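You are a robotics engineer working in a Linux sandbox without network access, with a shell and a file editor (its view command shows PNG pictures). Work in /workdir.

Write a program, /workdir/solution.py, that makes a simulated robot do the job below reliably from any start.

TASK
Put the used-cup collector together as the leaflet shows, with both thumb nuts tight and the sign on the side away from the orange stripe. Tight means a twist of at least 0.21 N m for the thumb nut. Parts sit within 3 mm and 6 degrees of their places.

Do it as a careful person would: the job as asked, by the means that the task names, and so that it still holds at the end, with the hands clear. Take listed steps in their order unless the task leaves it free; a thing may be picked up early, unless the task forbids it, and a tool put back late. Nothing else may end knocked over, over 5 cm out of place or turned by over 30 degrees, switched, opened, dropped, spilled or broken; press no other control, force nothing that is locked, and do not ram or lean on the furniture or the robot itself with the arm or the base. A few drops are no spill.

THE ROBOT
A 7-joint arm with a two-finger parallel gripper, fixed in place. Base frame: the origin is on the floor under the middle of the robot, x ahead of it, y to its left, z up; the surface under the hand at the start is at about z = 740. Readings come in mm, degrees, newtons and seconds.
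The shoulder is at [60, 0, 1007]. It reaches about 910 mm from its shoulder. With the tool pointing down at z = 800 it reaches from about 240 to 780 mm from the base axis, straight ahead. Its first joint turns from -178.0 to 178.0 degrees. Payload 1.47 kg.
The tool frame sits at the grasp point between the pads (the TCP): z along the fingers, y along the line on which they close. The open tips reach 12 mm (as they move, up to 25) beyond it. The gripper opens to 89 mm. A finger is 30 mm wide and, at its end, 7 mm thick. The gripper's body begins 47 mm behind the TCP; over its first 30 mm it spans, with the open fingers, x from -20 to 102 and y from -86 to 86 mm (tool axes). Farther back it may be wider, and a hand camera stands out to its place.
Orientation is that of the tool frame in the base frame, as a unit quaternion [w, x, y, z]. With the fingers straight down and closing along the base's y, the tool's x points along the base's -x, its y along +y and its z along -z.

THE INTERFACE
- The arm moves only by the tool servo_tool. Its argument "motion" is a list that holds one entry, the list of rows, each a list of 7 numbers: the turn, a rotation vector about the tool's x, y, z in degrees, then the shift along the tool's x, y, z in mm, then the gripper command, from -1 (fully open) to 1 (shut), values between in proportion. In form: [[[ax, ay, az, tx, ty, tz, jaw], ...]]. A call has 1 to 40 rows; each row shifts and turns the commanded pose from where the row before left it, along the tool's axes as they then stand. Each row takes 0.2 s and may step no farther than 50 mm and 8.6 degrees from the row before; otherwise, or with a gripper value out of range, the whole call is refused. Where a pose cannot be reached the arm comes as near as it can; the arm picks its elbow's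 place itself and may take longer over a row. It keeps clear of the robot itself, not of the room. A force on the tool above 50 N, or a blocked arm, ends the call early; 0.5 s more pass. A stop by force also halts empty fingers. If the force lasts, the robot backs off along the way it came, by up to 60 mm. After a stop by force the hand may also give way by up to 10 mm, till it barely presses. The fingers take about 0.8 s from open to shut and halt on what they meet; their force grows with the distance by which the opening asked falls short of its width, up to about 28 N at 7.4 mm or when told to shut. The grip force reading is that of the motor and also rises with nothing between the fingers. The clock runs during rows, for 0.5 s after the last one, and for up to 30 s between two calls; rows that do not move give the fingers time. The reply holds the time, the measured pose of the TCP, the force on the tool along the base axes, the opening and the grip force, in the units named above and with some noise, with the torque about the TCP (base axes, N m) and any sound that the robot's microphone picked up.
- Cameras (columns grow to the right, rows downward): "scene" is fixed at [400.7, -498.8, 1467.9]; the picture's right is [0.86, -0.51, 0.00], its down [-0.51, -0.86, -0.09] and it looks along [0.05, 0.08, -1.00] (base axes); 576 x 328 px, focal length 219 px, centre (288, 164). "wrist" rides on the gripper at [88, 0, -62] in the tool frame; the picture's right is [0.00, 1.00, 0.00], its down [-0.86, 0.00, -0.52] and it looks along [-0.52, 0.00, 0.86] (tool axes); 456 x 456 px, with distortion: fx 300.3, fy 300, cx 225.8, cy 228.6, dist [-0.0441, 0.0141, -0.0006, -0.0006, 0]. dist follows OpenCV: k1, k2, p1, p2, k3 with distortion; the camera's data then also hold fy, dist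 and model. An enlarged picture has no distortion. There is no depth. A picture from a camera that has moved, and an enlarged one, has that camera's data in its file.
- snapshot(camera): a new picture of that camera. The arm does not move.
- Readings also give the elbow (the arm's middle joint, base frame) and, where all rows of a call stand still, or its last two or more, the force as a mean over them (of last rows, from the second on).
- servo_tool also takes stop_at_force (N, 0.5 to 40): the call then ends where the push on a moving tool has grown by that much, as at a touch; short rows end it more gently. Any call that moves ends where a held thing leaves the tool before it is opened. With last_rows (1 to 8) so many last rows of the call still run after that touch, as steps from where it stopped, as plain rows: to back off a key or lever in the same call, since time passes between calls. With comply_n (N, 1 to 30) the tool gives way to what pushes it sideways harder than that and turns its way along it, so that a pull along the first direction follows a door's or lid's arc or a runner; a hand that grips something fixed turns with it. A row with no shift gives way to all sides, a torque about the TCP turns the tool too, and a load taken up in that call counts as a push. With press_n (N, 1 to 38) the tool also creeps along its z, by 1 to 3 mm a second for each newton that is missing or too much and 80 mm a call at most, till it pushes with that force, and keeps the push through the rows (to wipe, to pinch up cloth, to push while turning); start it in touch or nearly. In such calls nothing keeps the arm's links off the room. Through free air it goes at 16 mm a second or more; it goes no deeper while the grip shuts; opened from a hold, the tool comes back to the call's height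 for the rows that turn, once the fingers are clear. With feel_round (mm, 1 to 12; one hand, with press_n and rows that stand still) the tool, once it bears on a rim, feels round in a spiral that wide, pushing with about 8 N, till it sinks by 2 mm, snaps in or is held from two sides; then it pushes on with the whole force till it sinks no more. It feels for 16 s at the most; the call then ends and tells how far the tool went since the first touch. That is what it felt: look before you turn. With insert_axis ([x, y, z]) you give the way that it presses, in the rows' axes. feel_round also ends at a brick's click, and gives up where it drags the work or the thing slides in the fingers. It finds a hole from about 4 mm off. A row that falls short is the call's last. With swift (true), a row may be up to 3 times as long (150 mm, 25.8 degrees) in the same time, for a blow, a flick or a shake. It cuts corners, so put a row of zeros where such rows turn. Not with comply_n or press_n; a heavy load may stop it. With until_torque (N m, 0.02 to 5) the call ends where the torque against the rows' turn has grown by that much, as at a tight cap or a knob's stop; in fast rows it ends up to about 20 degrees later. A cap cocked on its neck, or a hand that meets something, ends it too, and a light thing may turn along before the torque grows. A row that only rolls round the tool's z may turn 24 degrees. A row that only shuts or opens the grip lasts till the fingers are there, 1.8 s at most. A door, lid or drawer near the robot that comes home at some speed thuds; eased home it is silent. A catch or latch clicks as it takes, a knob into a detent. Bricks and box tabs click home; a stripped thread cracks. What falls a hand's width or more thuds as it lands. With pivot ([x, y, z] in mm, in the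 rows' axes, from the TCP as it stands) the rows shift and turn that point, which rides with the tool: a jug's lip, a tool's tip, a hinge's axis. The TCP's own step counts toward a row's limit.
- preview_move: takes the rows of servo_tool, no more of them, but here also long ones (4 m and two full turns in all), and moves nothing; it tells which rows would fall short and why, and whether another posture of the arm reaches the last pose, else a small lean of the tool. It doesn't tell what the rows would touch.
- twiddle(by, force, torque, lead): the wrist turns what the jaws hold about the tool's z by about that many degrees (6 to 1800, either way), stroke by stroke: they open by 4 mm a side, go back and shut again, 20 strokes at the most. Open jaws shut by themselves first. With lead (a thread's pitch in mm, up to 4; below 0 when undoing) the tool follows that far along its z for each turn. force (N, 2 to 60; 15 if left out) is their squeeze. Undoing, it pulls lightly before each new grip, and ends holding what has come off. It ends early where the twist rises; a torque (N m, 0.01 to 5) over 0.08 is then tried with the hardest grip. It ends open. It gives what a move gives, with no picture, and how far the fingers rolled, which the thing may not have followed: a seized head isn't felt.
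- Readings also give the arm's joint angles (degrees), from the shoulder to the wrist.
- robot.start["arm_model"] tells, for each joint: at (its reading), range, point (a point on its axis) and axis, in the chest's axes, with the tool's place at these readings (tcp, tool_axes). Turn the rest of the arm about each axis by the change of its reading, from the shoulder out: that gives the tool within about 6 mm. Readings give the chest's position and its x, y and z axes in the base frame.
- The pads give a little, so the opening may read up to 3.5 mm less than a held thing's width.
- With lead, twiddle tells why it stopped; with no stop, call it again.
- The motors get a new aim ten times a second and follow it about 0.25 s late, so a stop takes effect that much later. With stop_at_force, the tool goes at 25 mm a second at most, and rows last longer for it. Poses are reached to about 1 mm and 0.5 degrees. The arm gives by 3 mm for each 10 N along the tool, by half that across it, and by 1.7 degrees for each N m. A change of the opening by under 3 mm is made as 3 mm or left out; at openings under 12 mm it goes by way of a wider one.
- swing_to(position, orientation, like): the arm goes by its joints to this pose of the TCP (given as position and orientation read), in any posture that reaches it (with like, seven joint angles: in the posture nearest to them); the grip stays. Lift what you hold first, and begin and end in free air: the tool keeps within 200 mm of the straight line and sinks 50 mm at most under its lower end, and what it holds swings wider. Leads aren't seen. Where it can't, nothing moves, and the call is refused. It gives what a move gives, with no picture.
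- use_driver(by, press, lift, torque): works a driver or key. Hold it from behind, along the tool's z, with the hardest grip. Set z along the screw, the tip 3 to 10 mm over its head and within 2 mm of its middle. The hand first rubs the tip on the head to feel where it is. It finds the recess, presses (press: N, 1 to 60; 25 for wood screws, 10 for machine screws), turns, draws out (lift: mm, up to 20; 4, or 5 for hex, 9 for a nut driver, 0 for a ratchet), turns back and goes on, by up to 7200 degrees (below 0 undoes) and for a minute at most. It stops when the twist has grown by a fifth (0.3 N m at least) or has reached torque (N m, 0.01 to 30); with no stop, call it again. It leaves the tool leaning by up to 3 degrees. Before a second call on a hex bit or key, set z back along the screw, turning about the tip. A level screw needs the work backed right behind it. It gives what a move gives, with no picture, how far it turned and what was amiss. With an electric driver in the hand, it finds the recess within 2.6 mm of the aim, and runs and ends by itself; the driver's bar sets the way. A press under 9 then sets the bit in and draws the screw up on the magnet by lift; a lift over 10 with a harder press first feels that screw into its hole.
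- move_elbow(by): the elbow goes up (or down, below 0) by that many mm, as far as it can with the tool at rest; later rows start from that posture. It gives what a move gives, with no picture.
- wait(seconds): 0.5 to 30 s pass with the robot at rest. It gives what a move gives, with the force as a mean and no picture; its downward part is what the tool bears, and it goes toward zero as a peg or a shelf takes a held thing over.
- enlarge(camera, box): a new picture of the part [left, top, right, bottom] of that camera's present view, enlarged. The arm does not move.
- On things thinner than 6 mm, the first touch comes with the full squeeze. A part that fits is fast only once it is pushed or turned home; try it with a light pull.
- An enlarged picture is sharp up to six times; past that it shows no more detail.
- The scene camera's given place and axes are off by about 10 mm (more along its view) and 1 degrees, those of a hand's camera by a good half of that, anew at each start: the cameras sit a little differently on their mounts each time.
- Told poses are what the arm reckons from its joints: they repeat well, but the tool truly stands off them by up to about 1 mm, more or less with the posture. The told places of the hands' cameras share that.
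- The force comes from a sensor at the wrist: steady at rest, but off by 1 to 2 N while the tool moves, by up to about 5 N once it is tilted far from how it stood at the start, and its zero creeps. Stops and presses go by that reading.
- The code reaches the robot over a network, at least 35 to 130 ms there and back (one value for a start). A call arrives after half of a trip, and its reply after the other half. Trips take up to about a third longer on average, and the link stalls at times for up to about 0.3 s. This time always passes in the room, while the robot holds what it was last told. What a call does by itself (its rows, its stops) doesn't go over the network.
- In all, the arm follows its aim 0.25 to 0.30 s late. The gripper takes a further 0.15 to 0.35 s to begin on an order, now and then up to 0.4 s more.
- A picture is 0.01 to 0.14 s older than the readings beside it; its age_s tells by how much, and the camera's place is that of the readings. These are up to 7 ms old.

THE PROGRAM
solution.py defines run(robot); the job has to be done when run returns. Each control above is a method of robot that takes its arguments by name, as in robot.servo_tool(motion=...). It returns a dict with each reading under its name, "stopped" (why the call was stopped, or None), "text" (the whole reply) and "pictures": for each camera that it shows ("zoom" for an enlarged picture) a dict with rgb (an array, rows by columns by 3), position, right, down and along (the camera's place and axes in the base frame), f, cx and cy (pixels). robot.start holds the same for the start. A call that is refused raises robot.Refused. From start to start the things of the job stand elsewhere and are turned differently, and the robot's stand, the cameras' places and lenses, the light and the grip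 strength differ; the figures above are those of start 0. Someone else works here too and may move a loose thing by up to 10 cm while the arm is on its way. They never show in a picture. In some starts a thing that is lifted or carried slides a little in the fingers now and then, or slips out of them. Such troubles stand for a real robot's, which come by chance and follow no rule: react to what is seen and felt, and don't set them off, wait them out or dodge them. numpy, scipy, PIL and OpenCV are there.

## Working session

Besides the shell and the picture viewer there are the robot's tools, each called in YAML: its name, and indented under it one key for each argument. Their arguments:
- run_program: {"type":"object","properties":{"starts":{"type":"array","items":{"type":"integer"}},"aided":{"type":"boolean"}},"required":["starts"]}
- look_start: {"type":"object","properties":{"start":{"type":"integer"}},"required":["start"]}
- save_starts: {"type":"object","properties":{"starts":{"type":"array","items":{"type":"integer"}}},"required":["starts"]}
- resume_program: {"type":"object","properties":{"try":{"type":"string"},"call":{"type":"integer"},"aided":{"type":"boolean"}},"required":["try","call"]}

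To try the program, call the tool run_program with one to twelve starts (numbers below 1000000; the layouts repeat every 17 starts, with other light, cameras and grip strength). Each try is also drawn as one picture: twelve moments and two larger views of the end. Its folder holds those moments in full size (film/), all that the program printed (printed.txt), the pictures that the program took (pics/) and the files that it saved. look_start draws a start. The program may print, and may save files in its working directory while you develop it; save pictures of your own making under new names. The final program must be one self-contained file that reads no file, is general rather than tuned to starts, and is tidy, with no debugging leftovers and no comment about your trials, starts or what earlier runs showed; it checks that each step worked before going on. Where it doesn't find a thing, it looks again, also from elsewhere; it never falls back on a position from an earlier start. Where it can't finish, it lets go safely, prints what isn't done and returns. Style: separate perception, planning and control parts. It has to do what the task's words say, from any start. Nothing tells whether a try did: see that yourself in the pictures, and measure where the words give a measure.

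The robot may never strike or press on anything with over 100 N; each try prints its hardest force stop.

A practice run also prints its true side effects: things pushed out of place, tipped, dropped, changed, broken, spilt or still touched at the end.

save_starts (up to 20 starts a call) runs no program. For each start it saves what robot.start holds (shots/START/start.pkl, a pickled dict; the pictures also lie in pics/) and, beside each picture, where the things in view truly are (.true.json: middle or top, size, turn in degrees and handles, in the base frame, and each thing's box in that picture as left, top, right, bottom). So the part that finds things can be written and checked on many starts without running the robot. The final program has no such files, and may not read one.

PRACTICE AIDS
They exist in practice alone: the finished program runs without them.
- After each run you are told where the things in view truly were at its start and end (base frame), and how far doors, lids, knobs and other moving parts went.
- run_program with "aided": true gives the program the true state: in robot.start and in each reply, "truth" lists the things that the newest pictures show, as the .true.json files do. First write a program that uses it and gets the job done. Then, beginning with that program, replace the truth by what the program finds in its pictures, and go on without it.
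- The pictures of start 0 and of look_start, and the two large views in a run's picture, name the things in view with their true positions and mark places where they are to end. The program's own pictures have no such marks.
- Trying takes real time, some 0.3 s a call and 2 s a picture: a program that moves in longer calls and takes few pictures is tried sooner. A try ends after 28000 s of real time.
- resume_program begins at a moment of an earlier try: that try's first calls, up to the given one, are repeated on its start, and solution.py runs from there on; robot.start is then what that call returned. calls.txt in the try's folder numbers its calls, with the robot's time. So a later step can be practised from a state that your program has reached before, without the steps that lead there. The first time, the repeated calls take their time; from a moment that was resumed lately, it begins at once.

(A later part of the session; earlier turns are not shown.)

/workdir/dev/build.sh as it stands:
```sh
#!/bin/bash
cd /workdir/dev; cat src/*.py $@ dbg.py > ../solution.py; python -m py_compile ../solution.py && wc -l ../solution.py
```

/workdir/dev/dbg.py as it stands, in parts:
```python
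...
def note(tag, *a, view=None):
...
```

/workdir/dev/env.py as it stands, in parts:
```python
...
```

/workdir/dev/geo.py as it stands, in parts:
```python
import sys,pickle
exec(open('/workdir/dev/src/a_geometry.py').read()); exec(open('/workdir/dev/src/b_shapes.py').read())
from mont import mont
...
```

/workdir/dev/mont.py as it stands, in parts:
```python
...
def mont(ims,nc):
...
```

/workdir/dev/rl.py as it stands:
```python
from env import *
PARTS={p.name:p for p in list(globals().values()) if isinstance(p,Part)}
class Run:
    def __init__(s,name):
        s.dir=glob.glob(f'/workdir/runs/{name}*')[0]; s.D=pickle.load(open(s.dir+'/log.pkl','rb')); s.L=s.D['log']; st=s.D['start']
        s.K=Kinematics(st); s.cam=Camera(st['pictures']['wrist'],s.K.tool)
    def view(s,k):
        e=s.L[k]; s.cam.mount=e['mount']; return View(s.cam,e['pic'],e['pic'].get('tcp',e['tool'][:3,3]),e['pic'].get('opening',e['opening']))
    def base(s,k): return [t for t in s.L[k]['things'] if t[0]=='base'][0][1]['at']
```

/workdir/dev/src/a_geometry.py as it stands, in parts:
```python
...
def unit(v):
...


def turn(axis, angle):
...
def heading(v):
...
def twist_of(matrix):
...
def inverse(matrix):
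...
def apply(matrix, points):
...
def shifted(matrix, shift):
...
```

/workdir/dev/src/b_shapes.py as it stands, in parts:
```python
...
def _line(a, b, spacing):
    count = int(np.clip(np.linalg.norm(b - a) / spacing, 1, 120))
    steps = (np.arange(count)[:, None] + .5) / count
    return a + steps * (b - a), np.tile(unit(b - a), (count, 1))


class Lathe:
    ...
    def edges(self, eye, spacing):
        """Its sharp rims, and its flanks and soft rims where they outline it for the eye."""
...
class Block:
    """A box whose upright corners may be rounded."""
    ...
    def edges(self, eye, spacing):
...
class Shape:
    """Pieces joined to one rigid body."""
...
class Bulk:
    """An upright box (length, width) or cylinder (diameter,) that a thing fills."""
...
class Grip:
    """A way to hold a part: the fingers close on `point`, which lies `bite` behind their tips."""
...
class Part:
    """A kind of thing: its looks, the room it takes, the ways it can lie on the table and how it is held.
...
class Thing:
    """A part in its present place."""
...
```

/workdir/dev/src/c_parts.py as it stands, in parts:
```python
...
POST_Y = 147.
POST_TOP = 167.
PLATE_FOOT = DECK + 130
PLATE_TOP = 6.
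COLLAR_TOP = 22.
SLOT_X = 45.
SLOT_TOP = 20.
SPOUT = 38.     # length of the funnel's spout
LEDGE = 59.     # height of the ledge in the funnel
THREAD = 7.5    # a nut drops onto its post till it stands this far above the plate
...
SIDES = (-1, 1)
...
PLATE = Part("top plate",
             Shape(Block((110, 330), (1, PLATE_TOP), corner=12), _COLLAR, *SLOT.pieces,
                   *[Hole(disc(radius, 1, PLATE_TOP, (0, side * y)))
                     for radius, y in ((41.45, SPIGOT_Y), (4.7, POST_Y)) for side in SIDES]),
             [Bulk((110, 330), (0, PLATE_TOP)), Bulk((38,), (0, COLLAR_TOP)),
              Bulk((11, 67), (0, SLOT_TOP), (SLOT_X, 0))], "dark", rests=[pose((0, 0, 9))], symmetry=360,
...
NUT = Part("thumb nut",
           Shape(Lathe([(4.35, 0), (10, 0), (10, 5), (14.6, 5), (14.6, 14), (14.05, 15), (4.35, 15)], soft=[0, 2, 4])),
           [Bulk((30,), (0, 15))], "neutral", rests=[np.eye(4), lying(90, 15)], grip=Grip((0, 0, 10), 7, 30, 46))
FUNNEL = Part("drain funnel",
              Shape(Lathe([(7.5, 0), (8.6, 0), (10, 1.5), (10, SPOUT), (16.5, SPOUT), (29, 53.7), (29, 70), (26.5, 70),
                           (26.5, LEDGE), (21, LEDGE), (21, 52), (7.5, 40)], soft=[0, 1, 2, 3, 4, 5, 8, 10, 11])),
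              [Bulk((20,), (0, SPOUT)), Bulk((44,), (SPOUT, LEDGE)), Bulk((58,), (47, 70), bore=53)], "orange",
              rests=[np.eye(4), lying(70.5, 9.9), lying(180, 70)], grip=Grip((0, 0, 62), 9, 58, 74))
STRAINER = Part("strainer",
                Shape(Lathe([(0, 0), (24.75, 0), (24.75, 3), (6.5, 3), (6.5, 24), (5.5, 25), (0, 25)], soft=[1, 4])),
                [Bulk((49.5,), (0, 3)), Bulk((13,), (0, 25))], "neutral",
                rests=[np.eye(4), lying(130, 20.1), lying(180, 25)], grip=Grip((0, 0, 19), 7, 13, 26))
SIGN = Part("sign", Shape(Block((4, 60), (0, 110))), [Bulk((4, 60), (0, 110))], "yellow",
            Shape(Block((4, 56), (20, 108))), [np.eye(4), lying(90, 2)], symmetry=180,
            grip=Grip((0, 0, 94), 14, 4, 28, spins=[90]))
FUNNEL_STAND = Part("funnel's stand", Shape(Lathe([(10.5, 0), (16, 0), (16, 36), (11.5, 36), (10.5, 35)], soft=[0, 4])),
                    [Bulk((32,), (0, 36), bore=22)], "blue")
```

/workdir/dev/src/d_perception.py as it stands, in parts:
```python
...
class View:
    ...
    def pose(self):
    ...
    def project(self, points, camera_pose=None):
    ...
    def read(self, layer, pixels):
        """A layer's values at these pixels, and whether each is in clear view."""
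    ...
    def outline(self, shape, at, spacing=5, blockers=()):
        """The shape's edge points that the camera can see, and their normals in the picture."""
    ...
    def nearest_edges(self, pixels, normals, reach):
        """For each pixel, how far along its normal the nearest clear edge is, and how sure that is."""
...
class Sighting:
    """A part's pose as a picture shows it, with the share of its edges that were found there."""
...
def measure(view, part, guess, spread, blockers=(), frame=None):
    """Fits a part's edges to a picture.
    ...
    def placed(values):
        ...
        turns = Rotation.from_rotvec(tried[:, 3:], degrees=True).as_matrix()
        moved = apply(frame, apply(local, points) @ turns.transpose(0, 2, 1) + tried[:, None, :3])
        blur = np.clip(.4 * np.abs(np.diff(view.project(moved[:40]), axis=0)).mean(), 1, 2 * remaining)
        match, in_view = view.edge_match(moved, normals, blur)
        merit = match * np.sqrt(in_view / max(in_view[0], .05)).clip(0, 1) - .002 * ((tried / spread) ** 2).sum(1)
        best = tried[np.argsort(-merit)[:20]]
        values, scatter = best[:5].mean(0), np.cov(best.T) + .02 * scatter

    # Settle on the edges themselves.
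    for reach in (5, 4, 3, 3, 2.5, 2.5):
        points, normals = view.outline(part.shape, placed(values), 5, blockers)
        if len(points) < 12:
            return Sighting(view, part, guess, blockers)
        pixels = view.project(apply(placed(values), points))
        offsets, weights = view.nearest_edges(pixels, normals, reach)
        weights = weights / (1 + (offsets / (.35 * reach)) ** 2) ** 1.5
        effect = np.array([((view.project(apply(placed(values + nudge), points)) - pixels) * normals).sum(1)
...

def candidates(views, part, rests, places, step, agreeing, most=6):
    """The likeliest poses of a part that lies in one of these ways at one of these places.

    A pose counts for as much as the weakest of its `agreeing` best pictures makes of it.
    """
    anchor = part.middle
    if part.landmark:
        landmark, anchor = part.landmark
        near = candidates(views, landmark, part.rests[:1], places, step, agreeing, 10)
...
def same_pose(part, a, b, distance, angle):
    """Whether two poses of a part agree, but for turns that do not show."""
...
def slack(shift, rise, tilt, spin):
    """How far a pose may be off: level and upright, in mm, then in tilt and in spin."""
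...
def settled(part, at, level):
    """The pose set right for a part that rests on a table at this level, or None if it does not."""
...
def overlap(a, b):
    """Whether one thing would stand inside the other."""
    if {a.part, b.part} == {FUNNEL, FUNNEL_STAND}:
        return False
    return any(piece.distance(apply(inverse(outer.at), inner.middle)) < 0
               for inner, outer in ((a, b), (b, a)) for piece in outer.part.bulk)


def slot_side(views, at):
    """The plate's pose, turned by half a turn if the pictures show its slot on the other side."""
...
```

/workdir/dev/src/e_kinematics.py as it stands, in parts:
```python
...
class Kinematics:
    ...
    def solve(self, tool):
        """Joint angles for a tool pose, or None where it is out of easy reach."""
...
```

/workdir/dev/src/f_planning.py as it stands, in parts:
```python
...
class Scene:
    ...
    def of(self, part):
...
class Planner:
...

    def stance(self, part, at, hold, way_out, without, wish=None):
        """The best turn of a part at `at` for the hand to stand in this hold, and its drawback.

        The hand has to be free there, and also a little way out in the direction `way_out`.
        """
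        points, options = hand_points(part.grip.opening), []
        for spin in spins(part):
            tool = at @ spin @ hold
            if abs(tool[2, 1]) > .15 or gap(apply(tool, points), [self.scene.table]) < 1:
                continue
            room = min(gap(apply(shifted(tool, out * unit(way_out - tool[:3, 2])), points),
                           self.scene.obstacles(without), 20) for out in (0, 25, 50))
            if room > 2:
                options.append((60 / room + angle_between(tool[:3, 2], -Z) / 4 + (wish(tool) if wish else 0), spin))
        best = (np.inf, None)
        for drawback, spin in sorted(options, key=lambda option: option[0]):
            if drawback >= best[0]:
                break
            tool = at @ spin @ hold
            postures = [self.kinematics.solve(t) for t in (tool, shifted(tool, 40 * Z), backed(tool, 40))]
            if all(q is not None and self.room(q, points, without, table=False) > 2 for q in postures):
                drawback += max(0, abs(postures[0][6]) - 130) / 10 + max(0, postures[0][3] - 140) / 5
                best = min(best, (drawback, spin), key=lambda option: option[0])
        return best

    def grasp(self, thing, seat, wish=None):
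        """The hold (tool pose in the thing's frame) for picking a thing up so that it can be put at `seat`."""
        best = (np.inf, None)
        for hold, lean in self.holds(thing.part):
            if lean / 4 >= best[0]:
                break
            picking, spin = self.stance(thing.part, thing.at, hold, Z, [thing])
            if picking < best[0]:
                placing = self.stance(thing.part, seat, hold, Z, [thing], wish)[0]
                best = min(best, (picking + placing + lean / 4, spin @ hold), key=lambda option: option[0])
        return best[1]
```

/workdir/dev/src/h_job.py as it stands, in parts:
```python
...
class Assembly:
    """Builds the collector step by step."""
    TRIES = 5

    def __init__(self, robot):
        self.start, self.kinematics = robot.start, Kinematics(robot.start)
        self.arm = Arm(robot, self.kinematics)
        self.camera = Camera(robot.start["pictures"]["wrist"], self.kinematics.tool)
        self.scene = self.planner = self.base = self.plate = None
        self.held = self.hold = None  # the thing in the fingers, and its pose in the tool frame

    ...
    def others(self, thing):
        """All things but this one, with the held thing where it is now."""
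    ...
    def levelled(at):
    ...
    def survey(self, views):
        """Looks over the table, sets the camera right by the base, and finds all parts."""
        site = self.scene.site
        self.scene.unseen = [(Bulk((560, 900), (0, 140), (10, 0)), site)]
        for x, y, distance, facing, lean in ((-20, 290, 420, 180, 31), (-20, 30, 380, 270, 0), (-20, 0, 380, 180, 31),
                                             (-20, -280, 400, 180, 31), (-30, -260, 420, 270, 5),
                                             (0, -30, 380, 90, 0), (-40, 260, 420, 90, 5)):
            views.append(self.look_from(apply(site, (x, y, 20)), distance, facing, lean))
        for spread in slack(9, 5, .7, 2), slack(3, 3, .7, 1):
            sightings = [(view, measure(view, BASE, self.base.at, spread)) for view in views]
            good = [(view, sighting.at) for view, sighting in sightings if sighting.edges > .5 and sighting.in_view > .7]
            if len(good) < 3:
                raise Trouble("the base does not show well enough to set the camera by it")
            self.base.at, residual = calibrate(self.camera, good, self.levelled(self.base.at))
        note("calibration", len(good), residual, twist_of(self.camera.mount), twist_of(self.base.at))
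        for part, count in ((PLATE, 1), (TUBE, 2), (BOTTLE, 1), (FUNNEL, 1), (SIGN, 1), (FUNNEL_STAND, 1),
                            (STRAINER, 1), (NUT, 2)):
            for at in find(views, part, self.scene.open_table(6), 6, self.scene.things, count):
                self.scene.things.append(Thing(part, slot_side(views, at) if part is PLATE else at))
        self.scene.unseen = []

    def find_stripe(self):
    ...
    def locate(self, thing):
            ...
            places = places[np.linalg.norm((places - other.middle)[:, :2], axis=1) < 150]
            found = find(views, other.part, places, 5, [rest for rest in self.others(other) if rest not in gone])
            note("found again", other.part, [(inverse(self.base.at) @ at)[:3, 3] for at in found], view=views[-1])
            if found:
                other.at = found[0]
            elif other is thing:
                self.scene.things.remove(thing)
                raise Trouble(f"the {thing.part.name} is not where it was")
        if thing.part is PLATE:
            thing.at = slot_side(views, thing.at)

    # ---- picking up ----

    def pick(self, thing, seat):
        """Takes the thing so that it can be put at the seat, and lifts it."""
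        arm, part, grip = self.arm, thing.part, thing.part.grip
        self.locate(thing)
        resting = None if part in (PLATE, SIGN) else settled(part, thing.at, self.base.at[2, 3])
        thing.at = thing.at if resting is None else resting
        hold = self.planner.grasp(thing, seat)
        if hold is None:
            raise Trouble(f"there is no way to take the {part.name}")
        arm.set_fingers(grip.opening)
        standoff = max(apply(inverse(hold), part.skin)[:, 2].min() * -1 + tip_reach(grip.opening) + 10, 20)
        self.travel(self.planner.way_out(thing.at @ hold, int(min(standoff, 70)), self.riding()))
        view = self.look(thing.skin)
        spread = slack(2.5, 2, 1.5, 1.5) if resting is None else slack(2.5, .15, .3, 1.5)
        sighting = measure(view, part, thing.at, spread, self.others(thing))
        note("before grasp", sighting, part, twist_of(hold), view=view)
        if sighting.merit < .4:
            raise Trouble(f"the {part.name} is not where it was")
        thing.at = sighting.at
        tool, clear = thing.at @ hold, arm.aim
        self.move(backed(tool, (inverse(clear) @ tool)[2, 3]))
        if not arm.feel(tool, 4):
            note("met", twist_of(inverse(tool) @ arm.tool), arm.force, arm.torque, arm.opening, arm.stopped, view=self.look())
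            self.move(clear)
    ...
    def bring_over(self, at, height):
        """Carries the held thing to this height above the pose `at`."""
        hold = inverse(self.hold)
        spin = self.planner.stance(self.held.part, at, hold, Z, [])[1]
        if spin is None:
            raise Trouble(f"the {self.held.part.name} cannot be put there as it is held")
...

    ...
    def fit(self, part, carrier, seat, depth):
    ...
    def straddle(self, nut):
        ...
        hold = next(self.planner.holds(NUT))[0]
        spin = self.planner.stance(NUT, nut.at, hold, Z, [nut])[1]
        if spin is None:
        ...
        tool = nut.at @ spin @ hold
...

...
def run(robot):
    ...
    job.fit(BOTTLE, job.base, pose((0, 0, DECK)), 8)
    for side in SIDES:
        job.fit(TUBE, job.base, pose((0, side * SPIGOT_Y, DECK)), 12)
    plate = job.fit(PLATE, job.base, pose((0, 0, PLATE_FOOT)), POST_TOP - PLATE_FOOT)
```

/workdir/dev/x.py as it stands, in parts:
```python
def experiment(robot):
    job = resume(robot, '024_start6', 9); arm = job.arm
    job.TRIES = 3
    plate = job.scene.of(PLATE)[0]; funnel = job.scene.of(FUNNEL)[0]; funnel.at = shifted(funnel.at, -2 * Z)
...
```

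```bash
cd /workdir/dev; python - <<'EOF'
p='src/b_shapes.py'; s=open(p).read()
s=s.replace('''    count = int(np.clip(np.linalg.norm(b - a) / spacing, 1, 120))
''','''    count = np.linalg.norm(b - a) / spacing
    count = int(np.clip(max(count, min(4 * count, 8)), 1, 120))  # short edges get more than their share
''')
open(p,'w').write(s)
p='src/c_parts.py'; s=open(p).read()
s=s.replace("Grip((0, 0, 19), 7, 13, 26)","Grip((0, 0, 19), 7, 13, 22)")
open(p,'w').write(s)

p='src/d_perception.py'; s=open(p).read()
a=s.index("    # Settle on the edges themselves."); b=s.index("def candidates(")
s=s[:a]+'''    def settle(values):
        """Moves the pose till the part's outline lies on the picture's edges."""
        for reach in (5, 4, 3, 3, 2.5, 2.5):
            points, normals = view.outline(part.shape, placed(values), 5, blockers)
            if len(points) < 12:
                break
            pixels = view.project(apply(placed(values), points))
            offsets, weights = view.nearest_edges(pixels, normals, reach)
            weights = weights / (1 + (offsets / (.35 * reach)) ** 2) ** 1.5
            effect = np.array([((view.project(apply(placed(values + nudge), points)) - pixels) * normals).sum(1)
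                               for nudge in 1e-3 * np.eye(6)]) / 1e-3
            values = values + np.linalg.solve((effect * weights) @ effect.T + np.diag(2 / spread ** 2),
                                              (effect * weights) @ offsets - 2 * values / spread ** 2)
        return Sighting(view, part, placed(values), blockers)

    near, far = settle(np.zeros(6)), settle(values)
    return far if far.edges > near.edges + .015 else near


'''+s[b:]
open(p,'w').write(s)

p='src/f_planning.py'; s=open(p).read()
s=s.replace("def stance(self, part, at, hold, way_out, without, wish=None):","def stance(self, part, at, hold, without, margin=2.):")
s=s.replace("The hand has to be free there, and also a little way out in the direction `way_out`.","The hand has to be free there, and also a little way up and back.")
s=s.replace("unit(way_out - tool[:3, 2])","unit(Z - tool[:3, 2])")
s=s.replace("if room > 2:","if room > margin:").replace(" + (wish(tool) if wish else 0)","")
s=s.replace("table=False) > 2 for","table=False) > margin for")
s=s.replace("def grasp(self, thing, seat, wish=None):","def grasp(self, thing, seat):")
s=s.replace("hold, Z, [thing], wish)","hold, [thing])").replace("hold, Z, [thing])","hold, [thing])")
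open(p,'w').write(s)

p='src/h_job.py'; s=open(p).read()
s=s.replace("hold, Z, [])[1]","hold, [], .3)[1]").replace("hold, Z, [nut])","hold, [nut])")
s=s.replace("None if part in (PLATE, SIGN) else","None if part is PLATE else")
s=s.replace('''        sighting = measure(view, part, thing.at, spread, self.others(thing))
        note("before''','''        if part is SIGN and resting is not None:
            spread[4] = 2.5  # it may lean in its holder
        sighting = measure(view, part, thing.at, spread, self.others(thing), pose(thing.at[:3, 3], turn(Z, heading(thing.at[:3, 0]))))
        note("before''')
s+='''    for side in SIDES:
        h = PLATE_FOOT + PLATE_TOP + THREAD
        job.fit(NUT, job.base, pose((0, side * POST_Y, h)), POST_TOP - h)
    funnel = job.fit(FUNNEL, plate, pose((0, 0, COLLAR_TOP - SPOUT)), SPOUT)
    job.fit(STRAINER, funnel, pose((0, 0, LEDGE)), 70 - LEDGE)
    job.fit(SIGN, plate, pose((SLOT_X, 0, PLATE_TOP)), SLOT_TOP - PLATE_TOP)
'''
s=s.replace("TRIES = 5","TRIES = 3")
open(p,'w').write(s)
EOF
cat > t12.py <<'EOF'
from rl import *
R=Run('026_start6'); b=R.base(16)
at=settled(SIGN,R.L[15]['items'][0][1],b[2,3])
sp=slack(2.5,.15,.3,1.5); sp[4]=2.5
s=measure(R.view(16),SIGN,at,sp,(),pose(at[:3,3],turn(Z,heading(at[:3,0])))); print(twist_of(inverse(b)@s.at),s.edges)
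hold=inverse(R.L[17]['tool'])@s.at
for k in (18,19):
  for dz in (0,5):
    v=R.view(k); ex=shifted(v.tool@hold,dz*Z); across=v.tool[:3,1]; level=unit(np.cross(across,Z)); pads=pose(apply(v.tool,10*Z),np.c_[level,across,np.cross(level,across)])
    s=measure(v,SIGN,ex,np.array([.15,.4,5,.3,.4,.3]),(),pads); print(k,dz,twist_of(inverse(pads)@s.at@inverse(ex)@pads),s.edges)
EOF
python t12.py; ./build.sh
```

```text
[ -95.35 -339.5     0.22   -2.48   -0.51 -179.79] 0.8728915461969767
18 0 [ -0.05  -0.24 -10.22  -0.01   0.37   0.14] 0.8759974334134666
18 5 [ -0.06  -0.12 -14.87  -0.01   0.45   0.13] 0.892274394169442
19 0 [ -0.07  -0.27 -10.63   0.02   0.51   0.23] 0.8294253211585684
19 5 [ -0.08  -0.25 -15.24   0.02   0.6    0.22] 0.8366240258057002
1503 ../solution.py
```

```bash
cd /workdir/dev; python - <<'EOF'
p='src/c_parts.py'; s=open(p).read()
s=s.replace('''FUNNEL_STAND =''','''SIGN_HOLDER = Part("sign's holder", Shape(Block((11, 67), (0, 16))), [Bulk((12, 68), (0, 16))], "blue", symmetry=180)
FUNNEL_STAND =''')
open(p,'w').write(s)
p='src/h_job.py'; s=open(p).read()
s=s.replace('''        self.scene.unseen = []
''','''        for sign in self.scene.of(SIGN):
            if sign.at[2, 2] > .9:
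                self.scene.things.append(Thing(SIGN_HOLDER, self.levelled(sign.at)))
        self.scene.unseen = []
''')
s=s.replace('''        if thing.part is PLATE:
            thing.at = slot_side(views, thing.at)
''','''        if thing.part is PLATE:
            thing.at = slot_side(views, thing.at)
        for holder in self.scene.of(SIGN_HOLDER) if thing.part is SIGN else ():
            if same_pose(SIGN, thing.at, holder.at, 15, 15):
                holder.at = self.levelled(thing.at)
''')
open(p,'w').write(s)
p='src/d_perception.py'; s=open(p).read()
s=s.replace("if {a.part, b.part} == {FUNNEL, FUNNEL_STAND}:","if {a.part, b.part} in ({FUNNEL, FUNNEL_STAND}, {SIGN, SIGN_HOLDER}):")
open(p,'w').write(s)
EOF
sed -i 's/s=measure(R.view(16),SIGN,at,sp,(),/s=measure(R.view(16),SIGN,at,sp,[Thing(SIGN_HOLDER,at)],/' t12.py; python t12.py; ./build.sh
```

```text
[ -94.92 -334.27    0.14    2.16   -0.34  179.88] 0.8536163377528503
18 0 [ 0.04 -0.13  2.11 -0.14 -0.2   0.09] 0.8725256116000958
18 5 [ 0.03 -0.04 -2.22 -0.12 -0.07  0.07] 0.8831024958877195
19 0 [ 0.01 -0.04  2.83 -0.18 -0.01  0.16] 0.8532642451876656
19 5 [ 0.   -0.04 -1.59 -0.17  0.1   0.15] 0.856823445330439
1510 ../solution.py
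```

```bash
cd /workdir/dev; cat > t12.py <<'EOF'
from rl import *
R=Run('026_start6'); b=R.base(16)
at=settled(SIGN,R.L[15]['items'][0][1],b[2,3])
print(apply(inverse(b)@at,[(0,0,0),(0,0,110)]))
ims=[]
for sp in ([2.5,2.5,.15,.3,2.5,1.5],[2.5,2.5,.02,.02,2.5,1.5]):
    s=measure(R.view(16),SIGN,at,np.array(sp),[Thing(SIGN_HOLDER,at)],pose(at[:3,3],turn(Z,heading(at[:3,0])))); print(apply(inverse(b)@s.at,[(0,0,0),(0,0,110)]).ravel(),s.edges)
    v=R.view(16); im=cv2.resize(R.L[16]['pic']['rgb'][...,::-1],None,fx=3,fy=3,interpolation=cv2.INTER_CUBIC)
    P,n=v.outline(SIGN.shape,s.at,5,[Thing(SIGN_HOLDER,at)])
    for p in v.project(apply(s.at,P)): cv2.circle(im,tuple(np.round((p+.5)*3-.5).astype(int).tolist()),1,(0,0,255),-1)
    ims.append(im[:,560:860])
hold=inverse(R.L[17]['tool'])@s.at
for k in (18,19):
  for dz in (0,5):
    v=R.view(k); ex=shifted(v.tool@hold,dz*Z); across=v.tool[:3,1]; level=unit(np.cross(across,Z)); pads=pose(apply(v.tool,10*Z),np.c_[level,across,np.cross(level,across)])
    s=measure(v,SIGN,ex,np.array([.15,.4,5,.3,.4,.3]),(),pads); print(k,dz,twist_of(inverse(pads)@s.at@inverse(ex)@pads),s.edges)
  im=cv2.resize(R.L[k]['pic']['rgb'][...,::-1],None,fx=3,fy=3,interpolation=cv2.INTER_CUBIC)
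  P,n=v.outline(SIGN.shape,s.at,5)
  for p in v.project(apply(s.at,P)): cv2.circle(im,tuple(np.round((p+.5)*3-.5).astype(int).tolist()),1,(0,0,255),-1)
  ims.append(im[:,520:820])
cv2.imwrite('m1.png',mont(ims,4))
EOF
python t12.py
```

```text
[[ -93.22 -335.12    0.23]
 [ -92.99 -335.11  110.23]]
[ -94.92 -334.27    0.14  -92.28 -334.68  110.11] 0.8536163377528503
[ -94.95 -334.72    0.24  -92.28 -334.72  110.2 ] 0.8690077982193014
18 0 [ 0.04 -0.12  1.01 -0.15 -0.15  0.11] 0.8813319372366551
18 5 [ 0.03 -0.03 -3.37 -0.13 -0.03  0.09] 0.8731125333604058
19 0 [ 0.01 -0.04  1.66 -0.17  0.04  0.17] 0.8523404325238939
19 5 [-0.01 -0.06 -2.78 -0.15  0.14  0.16] 0.856765604525248
```

View /workdir/dev/m1.png

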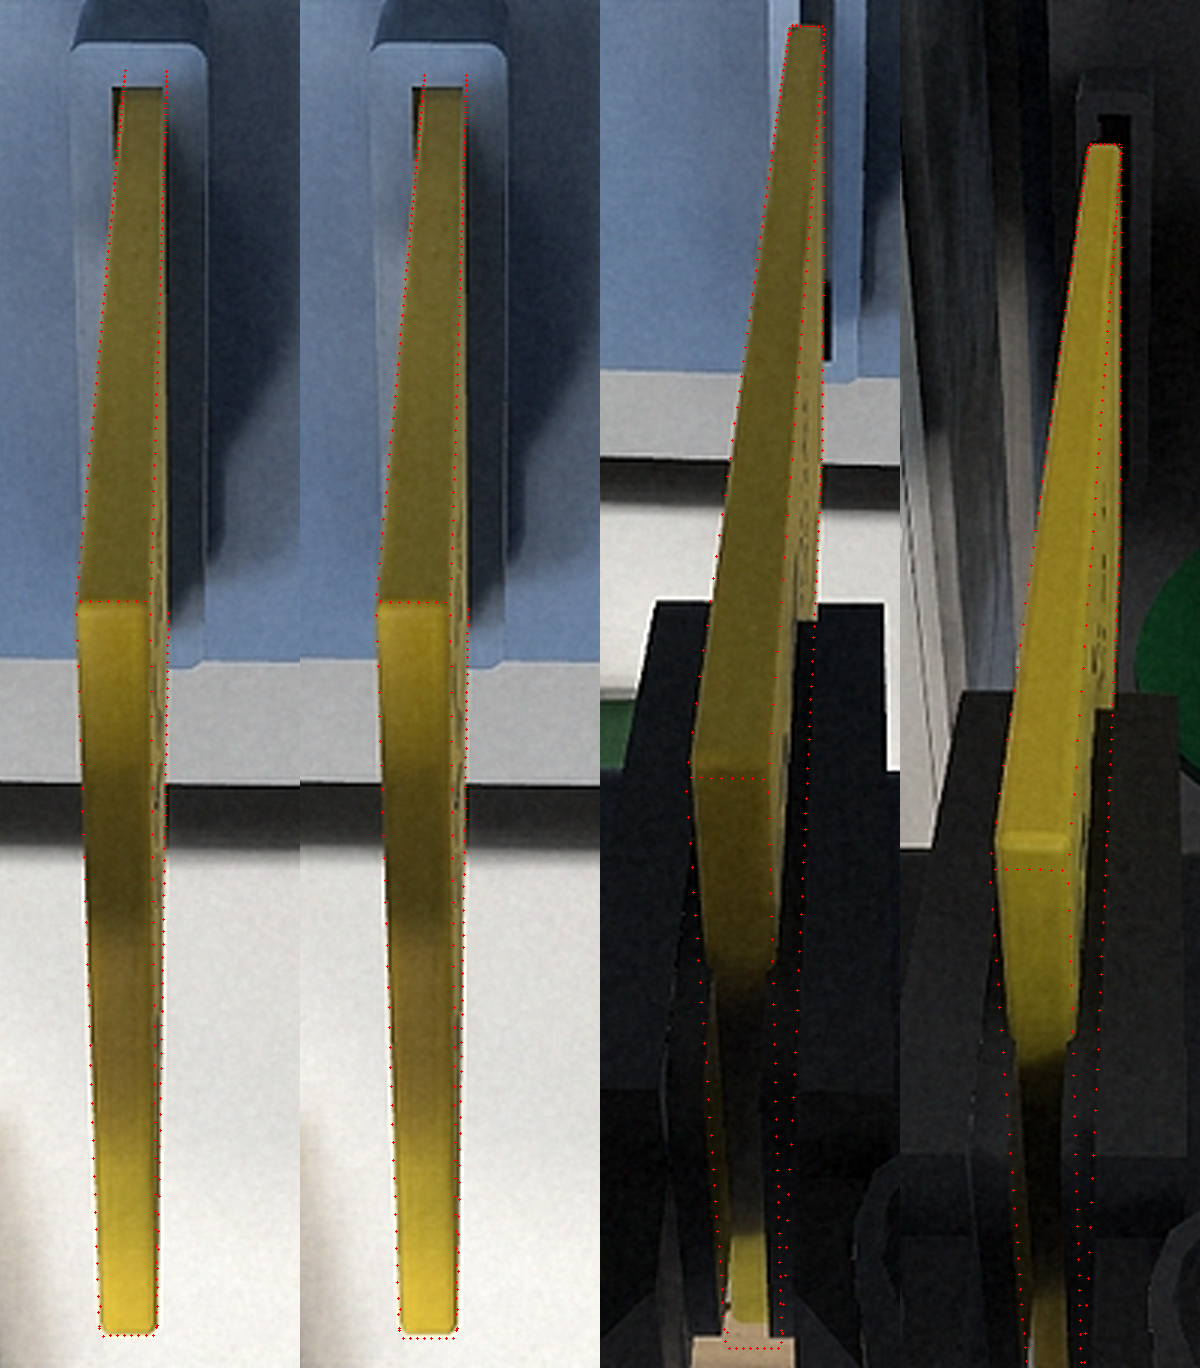

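run_program:
  starts: [102,103,104,105,106,107,109,110]

```text
start 102: the program ran to its end; ended at 518 s after 299 calls; force stops 0; side effects: none; picture: runs/027_start102/film.png
truly, at the start (base frame, mm): drain bottle middle [173.0, -573.0, 800.0], turned -164.0 degrees; top plate middle [220.0, -269.0, 761.0], turned 44.0 degrees; cup tube middle [388.0, -100.0, 805.0], turned -139.0 degrees; cup tube middle [614.0, -239.0, 805.0], turned 16.0 degrees; drain funnel middle [81.0, -691.0, 759.0], turned -26.0 degrees; strainer middle [23.0, -477.0, 752.0], turned -57.0 degrees; cup sign middle [22.0, -567.0, 795.0], turned -135.0 degrees; cup collector leaflet middle [455.0, -526.0, 973.0], turned -135.0 degrees; cup collector base middle [325.0, -396.0, 824.0], turned -135.0 degrees
truly, at the end (base frame, mm): drain bottle middle [325.0, -397.0, 814.0], turned 137.0 degrees; top plate middle [324.0, -395.0, 895.0], turned -135.0 degrees; cup tube middle [267.0, -454.0, 819.0], turned 145.0 degrees; cup tube middle [383.0, -339.0, 819.0], turned 1.0 degrees; drain funnel middle [324.0, -396.0, 903.0], turned 59.0 degrees; strainer middle [325.0, -397.0, 939.0], turned -13.0 degrees; cup sign middle [355.0, -426.0, 945.0], turned 45.0 degrees; thumb nut middle [221.0, -500.0, 905.0], turned 180.0 degrees; thumb nut middle [429.0, -292.0, 905.0], turned -88.0 degrees; cup collector leaflet middle [455.0, -526.0, 973.0], turned -135.0 degrees; cup collector base middle [325.0, -396.0, 824.0], turned -135.0 degrees
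truly, parts that move: brown tea-break box left inner wall turns from 90 (shut) to 0 (open) degrees: 0 at the start, 0 to 0 on the way, 0 at the end; brown tea-break box left lid wing turns from 90 (shut) to 0 (open) degrees: 0 at the start, 0 to 0 on the way, 0 at the end; brown tea-break box left outer wall turns from 90 (shut) to 0 (open) degrees: -0 at the start, -0 to -0 on the way, -0 at the end; brown tea-break box tuck flap turns from 90 (shut) to 0 (open) degrees: -0 at the start, -0 to -0 on the way, -0 at the end
real 530 s, cpu 79 s

start 103: the program ran to its end; ended at 453 s after 296 calls; force stops 0; side effects: none; picture: runs/027_start103/film.png
truly, at the start (base frame, mm): drain bottle middle [630.0, -399.0, 800.0], turned 131.0 degrees; top plate middle [345.0, -100.0, 761.0], turned -90.0 degrees; cup tube middle [399.0, 204.0, 805.0], turned 103.0 degrees; cup tube middle [567.0, 241.0, 805.0], turned 72.0 degrees; drain funnel middle [487.0, -455.0, 775.0], turned 10.0 degrees; strainer middle [464.0, -345.0, 752.0], turned 20.0 degrees; cup sign middle [417.0, -435.0, 795.0], turned -90.0 degrees; thumb nut middle [315.0, -321.0, 747.0], turned -78.0 degrees; thumb nut middle [348.0, -438.0, 747.0], turned -19.0 degrees; green tea pack middle [360.0, -610.0, 749.0], turned -86.0 degrees
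truly, at the end (base frame, mm): top plate middle [510.0, -100.0, 895.0], turned -90.0 degrees; cup tube middle [511.0, -182.0, 819.0], turned -62.0 degrees; cup tube middle [510.0, -18.0, 819.0], turned -79.0 degrees; drain funnel middle [510.0, -99.0, 903.0], turned 70.0 degrees; strainer middle [511.0, -100.0, 939.0], turned -40.0 degrees; cup sign middle [558.0, -100.0, 945.0], turned -90.0 degrees; thumb nut middle [510.0, -247.0, 905.0], turned -92.0 degrees; thumb nut middle [510.0, 47.0, 905.0], turned 163.0 degrees; cup collector leaflet middle [694.0, -100.0, 973.0], turned -90.0 degrees; cup collector base middle [510.0, -100.0, 824.0], turned -90.0 degrees
truly, parts that move: brown tea-break box left inner wall turns from 90 (shut) to 0 (open) degrees: 0 at the start, 0 to 0 on the way, 0 at the end; brown tea-break box left outer wall turns from 90 (shut) to 0 (open) degrees: -0 at the start, -0 to -0 on the way, -0 at the end; brown tea-break box left back ear turns from 90 (shut) to 0 (open) degrees: 0 at the start, 0 to 0 on the way, 0 at the end; brown tea-break box left lid wing turns from 90 (shut) to 0 (open) degrees: 0 at the start, 0 to 0 on the way, 0 at the end; brown tea-break box left front ear turns from 90 (shut) to 0 (open) degrees: -0 at the start, -0 to -0 on the way, -0 at the end
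real 501 s, cpu 109 s

start 104: the program ran to its end; ended at 459 s after 288 calls; force stops 0; side effects: none; picture: runs/027_start104/film.png
truly, at the start (base frame, mm): drain bottle middle [671.0, -295.0, 800.0], turned -123.0 degrees; top plate middle [495.0, -50.0, 761.0], turned -90.0 degrees; cup tube middle [510.0, 325.0, 805.0], turned -92.0 degrees; cup tube middle [769.0, 315.0, 805.0], turned -126.0 degrees; drain funnel middle [790.0, -342.0, 775.0], turned 96.0 degrees; strainer middle [575.0, -270.0, 752.0], turned -141.0 degrees; cup sign middle [567.0, -385.0, 795.0], turned -90.0 degrees; thumb nut middle [472.0, -291.0, 747.0], turned -132.0 degrees; thumb nut middle [616.0, -371.0, 747.0], turned 69.0 degrees; cup collector base middle [660.0, -50.0, 824.0], turned -90.0 degrees; cup collector leaflet middle [844.0, -50.0, 973.0], turned -90.0 degrees
truly, at the end (base frame, mm): drain bottle middle [661.0, -50.0, 814.0], turned -93.0 degrees; top plate middle [659.0, -50.0, 895.0], turned -90.0 degrees; cup tube middle [660.0, 32.0, 819.0], turned 88.0 degrees; cup tube middle [659.0, -131.0, 819.0], turned 159.0 degrees; drain funnel middle [659.0, -50.0, 903.0], turned 125.0 degrees; strainer middle [660.0, -50.0, 939.0], turned 114.0 degrees; cup sign middle [704.0, -50.0, 945.0], turned 90.0 degrees; thumb nut middle [660.0, 97.0, 905.0], turned -72.0 degrees; thumb nut middle [660.0, -197.0, 905.0], turned -3.0 degrees; cup collector leaflet middle [844.0, -50.0, 973.0], turned -90.0 degrees; cup collector base middle [660.0, -50.0, 824.0], turned -90.0 degrees
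truly, parts that move: brown tea-break box left inner wall turns from 90 (shut) to 0 (open) degrees: 0 at the start, 0 to 0 on the way, 0 at the end; brown tea-break box left lid wing turns from 90 (shut) to 0 (open) degrees: 0 at the start, 0 to 0 on the way, 0 at the end; brown tea-break box left outer wall turns from 90 (shut) to 0 (open) degrees: -0 at the start, -0 to -0 on the way, -0 at the end
real 431 s, cpu 79 s

start 105: the program ran to its end; ended at 462 s after 308 calls; force stops 0; side effects: none; picture: runs/027_start105/film.png
truly, at the start (base frame, mm): drain bottle middle [485.0, -409.0, 800.0], turned -89.0 degrees; top plate middle [345.0, -150.0, 761.0], turned -90.0 degrees; cup tube middle [348.0, 191.0, 805.0], turned -2.0 degrees; cup tube middle [520.0, 173.0, 805.0], turned 160.0 degrees; drain funnel middle [568.0, -462.0, 775.0], turned 166.0 degrees; strainer middle [363.0, -370.0, 752.0], turned -82.0 degrees; cup sign middle [417.0, -485.0, 795.0], turned -90.0 degrees; thumb nut middle [289.0, -414.0, 747.0], turned 53.0 degrees; thumb nut middle [348.0, -452.0, 747.0], turned -136.0 degrees; cup collector base middle [510.0, -150.0, 824.0], turned -90.0 degrees; cup collector leaflet middle [691.0, -152.0, 973.0], turned -90.0 degrees; green tea pack middle [360.0, -660.0, 749.0], turned -86.0 degrees
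truly, at the end (base frame, mm): top plate middle [509.0, -150.0, 895.0], turned -90.0 degrees; cup tube middle [510.0, -68.0, 819.0], turned 102.0 degrees; cup tube middle [509.0, -232.0, 819.0], turned -140.0 degrees; drain funnel middle [509.0, -150.0, 903.0], turned -164.0 degrees; strainer middle [509.0, -150.0, 939.0], turned 147.0 degrees; cup sign middle [551.0, -150.0, 945.0], turned -90.0 degrees; thumb nut middle [510.0, -3.0, 905.0], turned 138.0 degrees; thumb nut middle [510.0, -297.0, 905.0], turned 45.0 degrees; cup collector leaflet middle [691.0, -152.0, 973.0], turned -90.0 degrees; cup collector base middle [510.0, -150.0, 824.0], turned -90.0 degrees
truly, parts that move: brown tea-break box left inner wall turns from 90 (shut) to 0 (open) degrees: 0 at the start, 0 to 0 on the way, 0 at the end; brown tea-break box left outer wall turns from 90 (shut) to 0 (open) degrees: -0 at the start, -0 to -0 on the way, -0 at the end; brown tea-break box left lid wing turns from 90 (shut) to 0 (open) degrees: 0 at the start, 0 to 0 on the way, 0 at the end
the arm was stopped on its way (stopped in row 4: the held thing left the tool; the commanded pose is now the measured one)
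real 437 s, cpu 74 s

start 106: the program ran to its end; ended at 536 s after 316 calls; force stops 0; side effects: none; picture: runs/027_start106/film.png
truly, at the start (base frame, mm): drain bottle middle [208.0, -571.0, 800.0], turned -100.0 degrees; top plate middle [308.0, -262.0, 761.0], turned 48.0 degrees; cup tube middle [502.0, -57.0, 805.0], turned 3.0 degrees; cup tube middle [583.0, -201.0, 805.0], turned 163.0 degrees; drain funnel middle [300.0, -774.0, 775.0], turned -23.0 degrees; strainer middle [225.0, -687.0, 752.0], turned -166.0 degrees; cup sign middle [93.0, -567.0, 795.0], turned -135.0 degrees; thumb nut middle [141.0, -429.0, 747.0], turned -65.0 degrees; thumb nut middle [60.0, -474.0, 747.0], turned 115.0 degrees; cup collector base middle [396.0, -396.0, 824.0], turned -135.0 degrees; cup collector leaflet middle [526.0, -526.0, 973.0], turned -135.0 degrees
truly, at the end (base frame, mm): top plate middle [396.0, -396.0, 895.0], turned -135.0 degrees; cup tube middle [454.0, -338.0, 819.0], turned 137.0 degrees; cup tube middle [338.0, -454.0, 819.0], turned -48.0 degrees; drain funnel middle [396.0, -396.0, 903.0], turned -68.0 degrees; strainer middle [396.0, -397.0, 939.0], turned -46.0 degrees; cup sign middle [425.0, -426.0, 945.0], turned -135.0 degrees; thumb nut middle [292.0, -500.0, 905.0], turned -7.0 degrees; cup collector leaflet middle [526.0, -526.0, 973.0], turned -135.0 degrees; cup collector base middle [396.0, -396.0, 824.0], turned -135.0 degrees
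truly, parts that move: brown tea-break box left inner wall turns from 90 (shut) to 0 (open) degrees: 0 at the start, 0 to 0 on the way, 0 at the end
real 547 s, cpu 105 s

start 107: the program ran to its end; ended at 444 s after 272 calls; force stops 0; side effects: none; picture: runs/027_start107/film.png
truly, at the start (base frame, mm): drain bottle middle [342.0, -292.0, 800.0], turned -12.0 degrees; top plate middle [308.0, -77.0, 761.0], turned -92.0 degrees; cup tube middle [289.0, 207.0, 805.0], turned 135.0 degrees; cup tube middle [474.0, 308.0, 805.0], turned 51.0 degrees; drain funnel middle [444.0, -433.0, 760.0], turned -49.0 degrees; strainer middle [624.0, -316.0, 752.0], turned -77.0 degrees; cup sign middle [367.0, -385.0, 795.0], turned -90.0 degrees; thumb nut middle [305.0, -408.0, 747.0], turned 80.0 degrees; thumb nut middle [232.0, -326.0, 747.0], turned 43.0 degrees; cup collector leaflet middle [644.0, -50.0, 973.0], turned -90.0 degrees; green tea pack middle [310.0, -560.0, 749.0], turned -86.0 degrees; cup collector base middle [460.0, -50.0, 824.0], turned -90.0 degrees
truly, at the end (base frame, mm): top plate middle [459.0, -49.0, 895.0], turned -90.0 degrees; cup tube middle [460.0, -132.0, 819.0], turned 75.0 degrees; cup tube middle [460.0, 32.0, 819.0], turned -159.0 degrees; drain funnel middle [459.0, -49.0, 903.0], turned -113.0 degrees; strainer middle [624.0, -316.0, 752.0], turned -77.0 degrees; cup sign middle [367.0, -385.0, 795.0], turned -90.0 degrees; cup collector leaflet middle [651.0, -54.0, 973.0], turned -90.0 degrees; cup collector base middle [460.0, -50.0, 824.0], turned -90.0 degrees; green tea pack middle [310.0, -560.0, 749.0], turned -86.0 degrees
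truly, parts that move: brown tea-break box left inner wall turns from 90 (shut) to 0 (open) degrees: 0 at the start, 0 to 0 on the way, 0 at the end; brown tea-break box left wall top turns from 90 (shut) to 0 (open) degrees: 0 at the start, 0 to 0 on the way, 0 at the end; brown tea-break box left outer wall turns from 90 (shut) to 0 (open) degrees: -0 at the start, -0 to -0 on the way, -0 at the end; brown tea-break box left back ear turns from 90 (shut) to 0 (open) degrees: 0 at the start, 0 to 0 on the way, 0 at the end; brown tea-break box left lid wing turns from 90 (shut) to 0 (open) degrees: 0 at the start, 0 to 0 on the way, 0 at the end; brown tea-break box lid turns from 90 (shut) to 0 (open) degrees: -0 at the start, -0 to -0 on the way, -0 at the end; brown tea-break box tuck flap turns from 90 (shut) to 0 (open) degrees: -0 at the start, -0 to -0 on the way, -0 at the end
there is no way to take the strainer
there is no way to take the strainer
there is no way to take the strainer
Traceback (most recent call last):
  File "solution.py", line 1431, in run
    job.fit(STRAINER, funnel, pose((0, 0, LEDGE)), 70 - LEDGE)
    ~~~~~~~^^^^^^^^^^^^^^^^^^^^^^^^^^^^^^^^^^^^^^^^^^^^^^^^^^^
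  File "solution.py", line 1375, in fit
    raise Trouble(f"the {part.name} could not be fitted")
<run_path>.Trouble: the strainer could not be fitted
real 494 s, cpu 122 s

start 109: the program ran to its end; ended at 352 s after 219 calls; force stops 0; side effects: none; picture: runs/027_start109/film.png
truly, at the start (base frame, mm): drain bottle middle [453.0, -208.0, 800.0], turned -87.0 degrees; top plate middle [295.0, 50.0, 761.0], turned -90.0 degrees; cup tube middle [275.0, 349.0, 805.0], turned 141.0 degrees; cup tube middle [419.0, 308.0, 805.0], turned 11.0 degrees; drain funnel middle [510.0, -299.0, 775.0], turned 178.0 degrees; strainer middle [314.0, -206.0, 752.0], turned -28.0 degrees; cup sign middle [366.0, -285.0, 795.0], turned -90.0 degrees; thumb nut middle [237.0, -155.0, 747.0], turned 105.0 degrees; thumb nut middle [321.0, -286.0, 747.0], turned 69.0 degrees; green tea pack middle [310.0, -460.0, 749.0], turned -86.0 degrees; brown tea-break box left inner wall middle [193.0, -586.0, 741.0], turned to 0.0 degrees (shut 90.0, open 0.0)
truly, at the end (base frame, mm): top plate middle [459.0, 51.0, 895.0], turned -90.0 degrees; cup tube middle [460.0, 133.0, 819.0], turned 96.0 degrees; cup tube middle [459.0, -31.0, 819.0], turned -154.0 degrees; drain funnel middle [510.0, -299.0, 775.0], turned 178.0 degrees; strainer middle [314.0, -206.0, 752.0], turned -28.0 degrees; cup sign middle [366.0, -285.0, 795.0], turned -90.0 degrees; thumb nut middle [460.0, -97.0, 905.0], turned -105.0 degrees; green tea pack middle [310.0, -460.0, 749.0], turned -86.0 degrees; brown tea-break box left inner wall middle [193.0, -586.0, 741.0], turned to 0.0 degrees (shut 90.0, open 0.0); cup collector base middle [460.0, 50.0, 824.0], turned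 -90.0 degrees
truly, parts that move: brown tea-break box left inner wall turns from 90 (shut) to 0 (open) degrees: 0 at the start, 0 to 0 on the way, 0 at the end; brown tea-break box left wall top turns from 90 (shut) to 0 (open) degrees: 0 at the start, 0 to 0 on the way, 0 at the end; brown tea-break box left front ear turns from 90 (shut) to 0 (open) degrees: -0 at the start, -0 to -0 on the way, -0 at the end; brown tea-break box left outer wall turns from 90 (shut) to 0 (open) degrees: -0 at the start, -0 to -0 on the way, -0 at the end; brown tea-break box left lid wing turns from 90 (shut) to 0 (open) degrees: 0 at the start, 0 to 0 on the way, 0 at the end
the thumb nut is not where it was
the thumb nut is not where it was
the thumb nut is not where it was
Traceback (most recent call last):
  File "solution.py", line 1429, in run
    job.fit(NUT, job.base, pose((0, side * POST_Y, h)), POST_TOP - h)
    ~~~~~~~^^^^^^^^^^^^^^^^^^^^^^^^^^^^^^^^^^^^^^^^^^^^^^^^^^^^^^^^^^
  File "solution.py", line 1375, in fit
    raise Trouble(f"the {part.name} could not be fitted")
<run_path>.Trouble: the thumb nut could not be fitted
real 350 s, cpu 65 s

start 110: the program ran to its end; ended at 471 s after 284 calls; force stops 0; side effects: none; picture: runs/027_start110/film.png
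truly, at the start (base frame, mm): drain bottle middle [190.0, -652.0, 800.0], turned 48.0 degrees; top plate middle [266.0, -248.0, 758.0], turned -135.0 degrees; cup tube middle [432.0, 19.0, 805.0], turned -4.0 degrees; cup tube middle [566.0, -204.0, 805.0], turned 85.0 degrees; drain funnel middle [125.0, -549.0, 775.0], turned 123.0 degrees; strainer middle [-8.0, -476.0, 752.0], turned -130.0 degrees; cup sign middle [22.0, -567.0, 795.0], turned -135.0 degrees; thumb nut middle [54.0, -437.0, 747.0], turned 20.0 degrees; thumb nut middle [87.0, -368.0, 747.0], turned -12.0 degrees; cup collector leaflet middle [455.0, -526.0, 973.0], turned -135.0 degrees; cup collector base middle [325.0, -396.0, 824.0], turned -135.0 degrees; tap bonnet middle [636.0, -43.0, 763.0], turned -135.0 degrees
truly, at the end (base frame, mm): top plate middle [325.0, -396.0, 895.0], turned -135.0 degrees; cup tube middle [383.0, -338.0, 819.0], turned 146.0 degrees; cup tube middle [267.0, -454.0, 819.0], turned 55.0 degrees; drain funnel middle [125.0, -549.0, 775.0], turned 123.0 degrees; strainer middle [-8.0, -476.0, 752.0], turned -130.0 degrees; cup sign middle [22.0, -567.0, 795.0], turned -135.0 degrees; thumb nut middle [221.0, -500.0, 905.0], turned 151.0 degrees; thumb nut middle [87.0, -368.0, 747.0], turned -12.0 degrees; cup collector base middle [325.0, -396.0, 824.0], turned -135.0 degrees; cup collector leaflet middle [455.0, -526.0, 973.0], turned -135.0 degrees
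the arm was stopped on its way (stopped in row 4: the held thing left the tool; the commanded pose is now the measured one)
the fingers met something on the way to the thumb nut
the fingers met something on the way to the thumb nut
the fingers met something on the way to the thumb nut
Traceback (most recent call last):
  File "solution.py", line 1429, in run
    job.fit(NUT, job.base, pose((0, side * POST_Y, h)), POST_TOP - h)
    ~~~~~~~^^^^^^^^^^^^^^^^^^^^^^^^^^^^^^^^^^^^^^^^^^^^^^^^^^^^^^^^^^
  File "solution.py", line 1375, in fit
    raise Trouble(f"the {part.name} could not be fitted")
<run_path>.Trouble: the thumb nut could not be fitted
real 441 s, cpu 91 s
```

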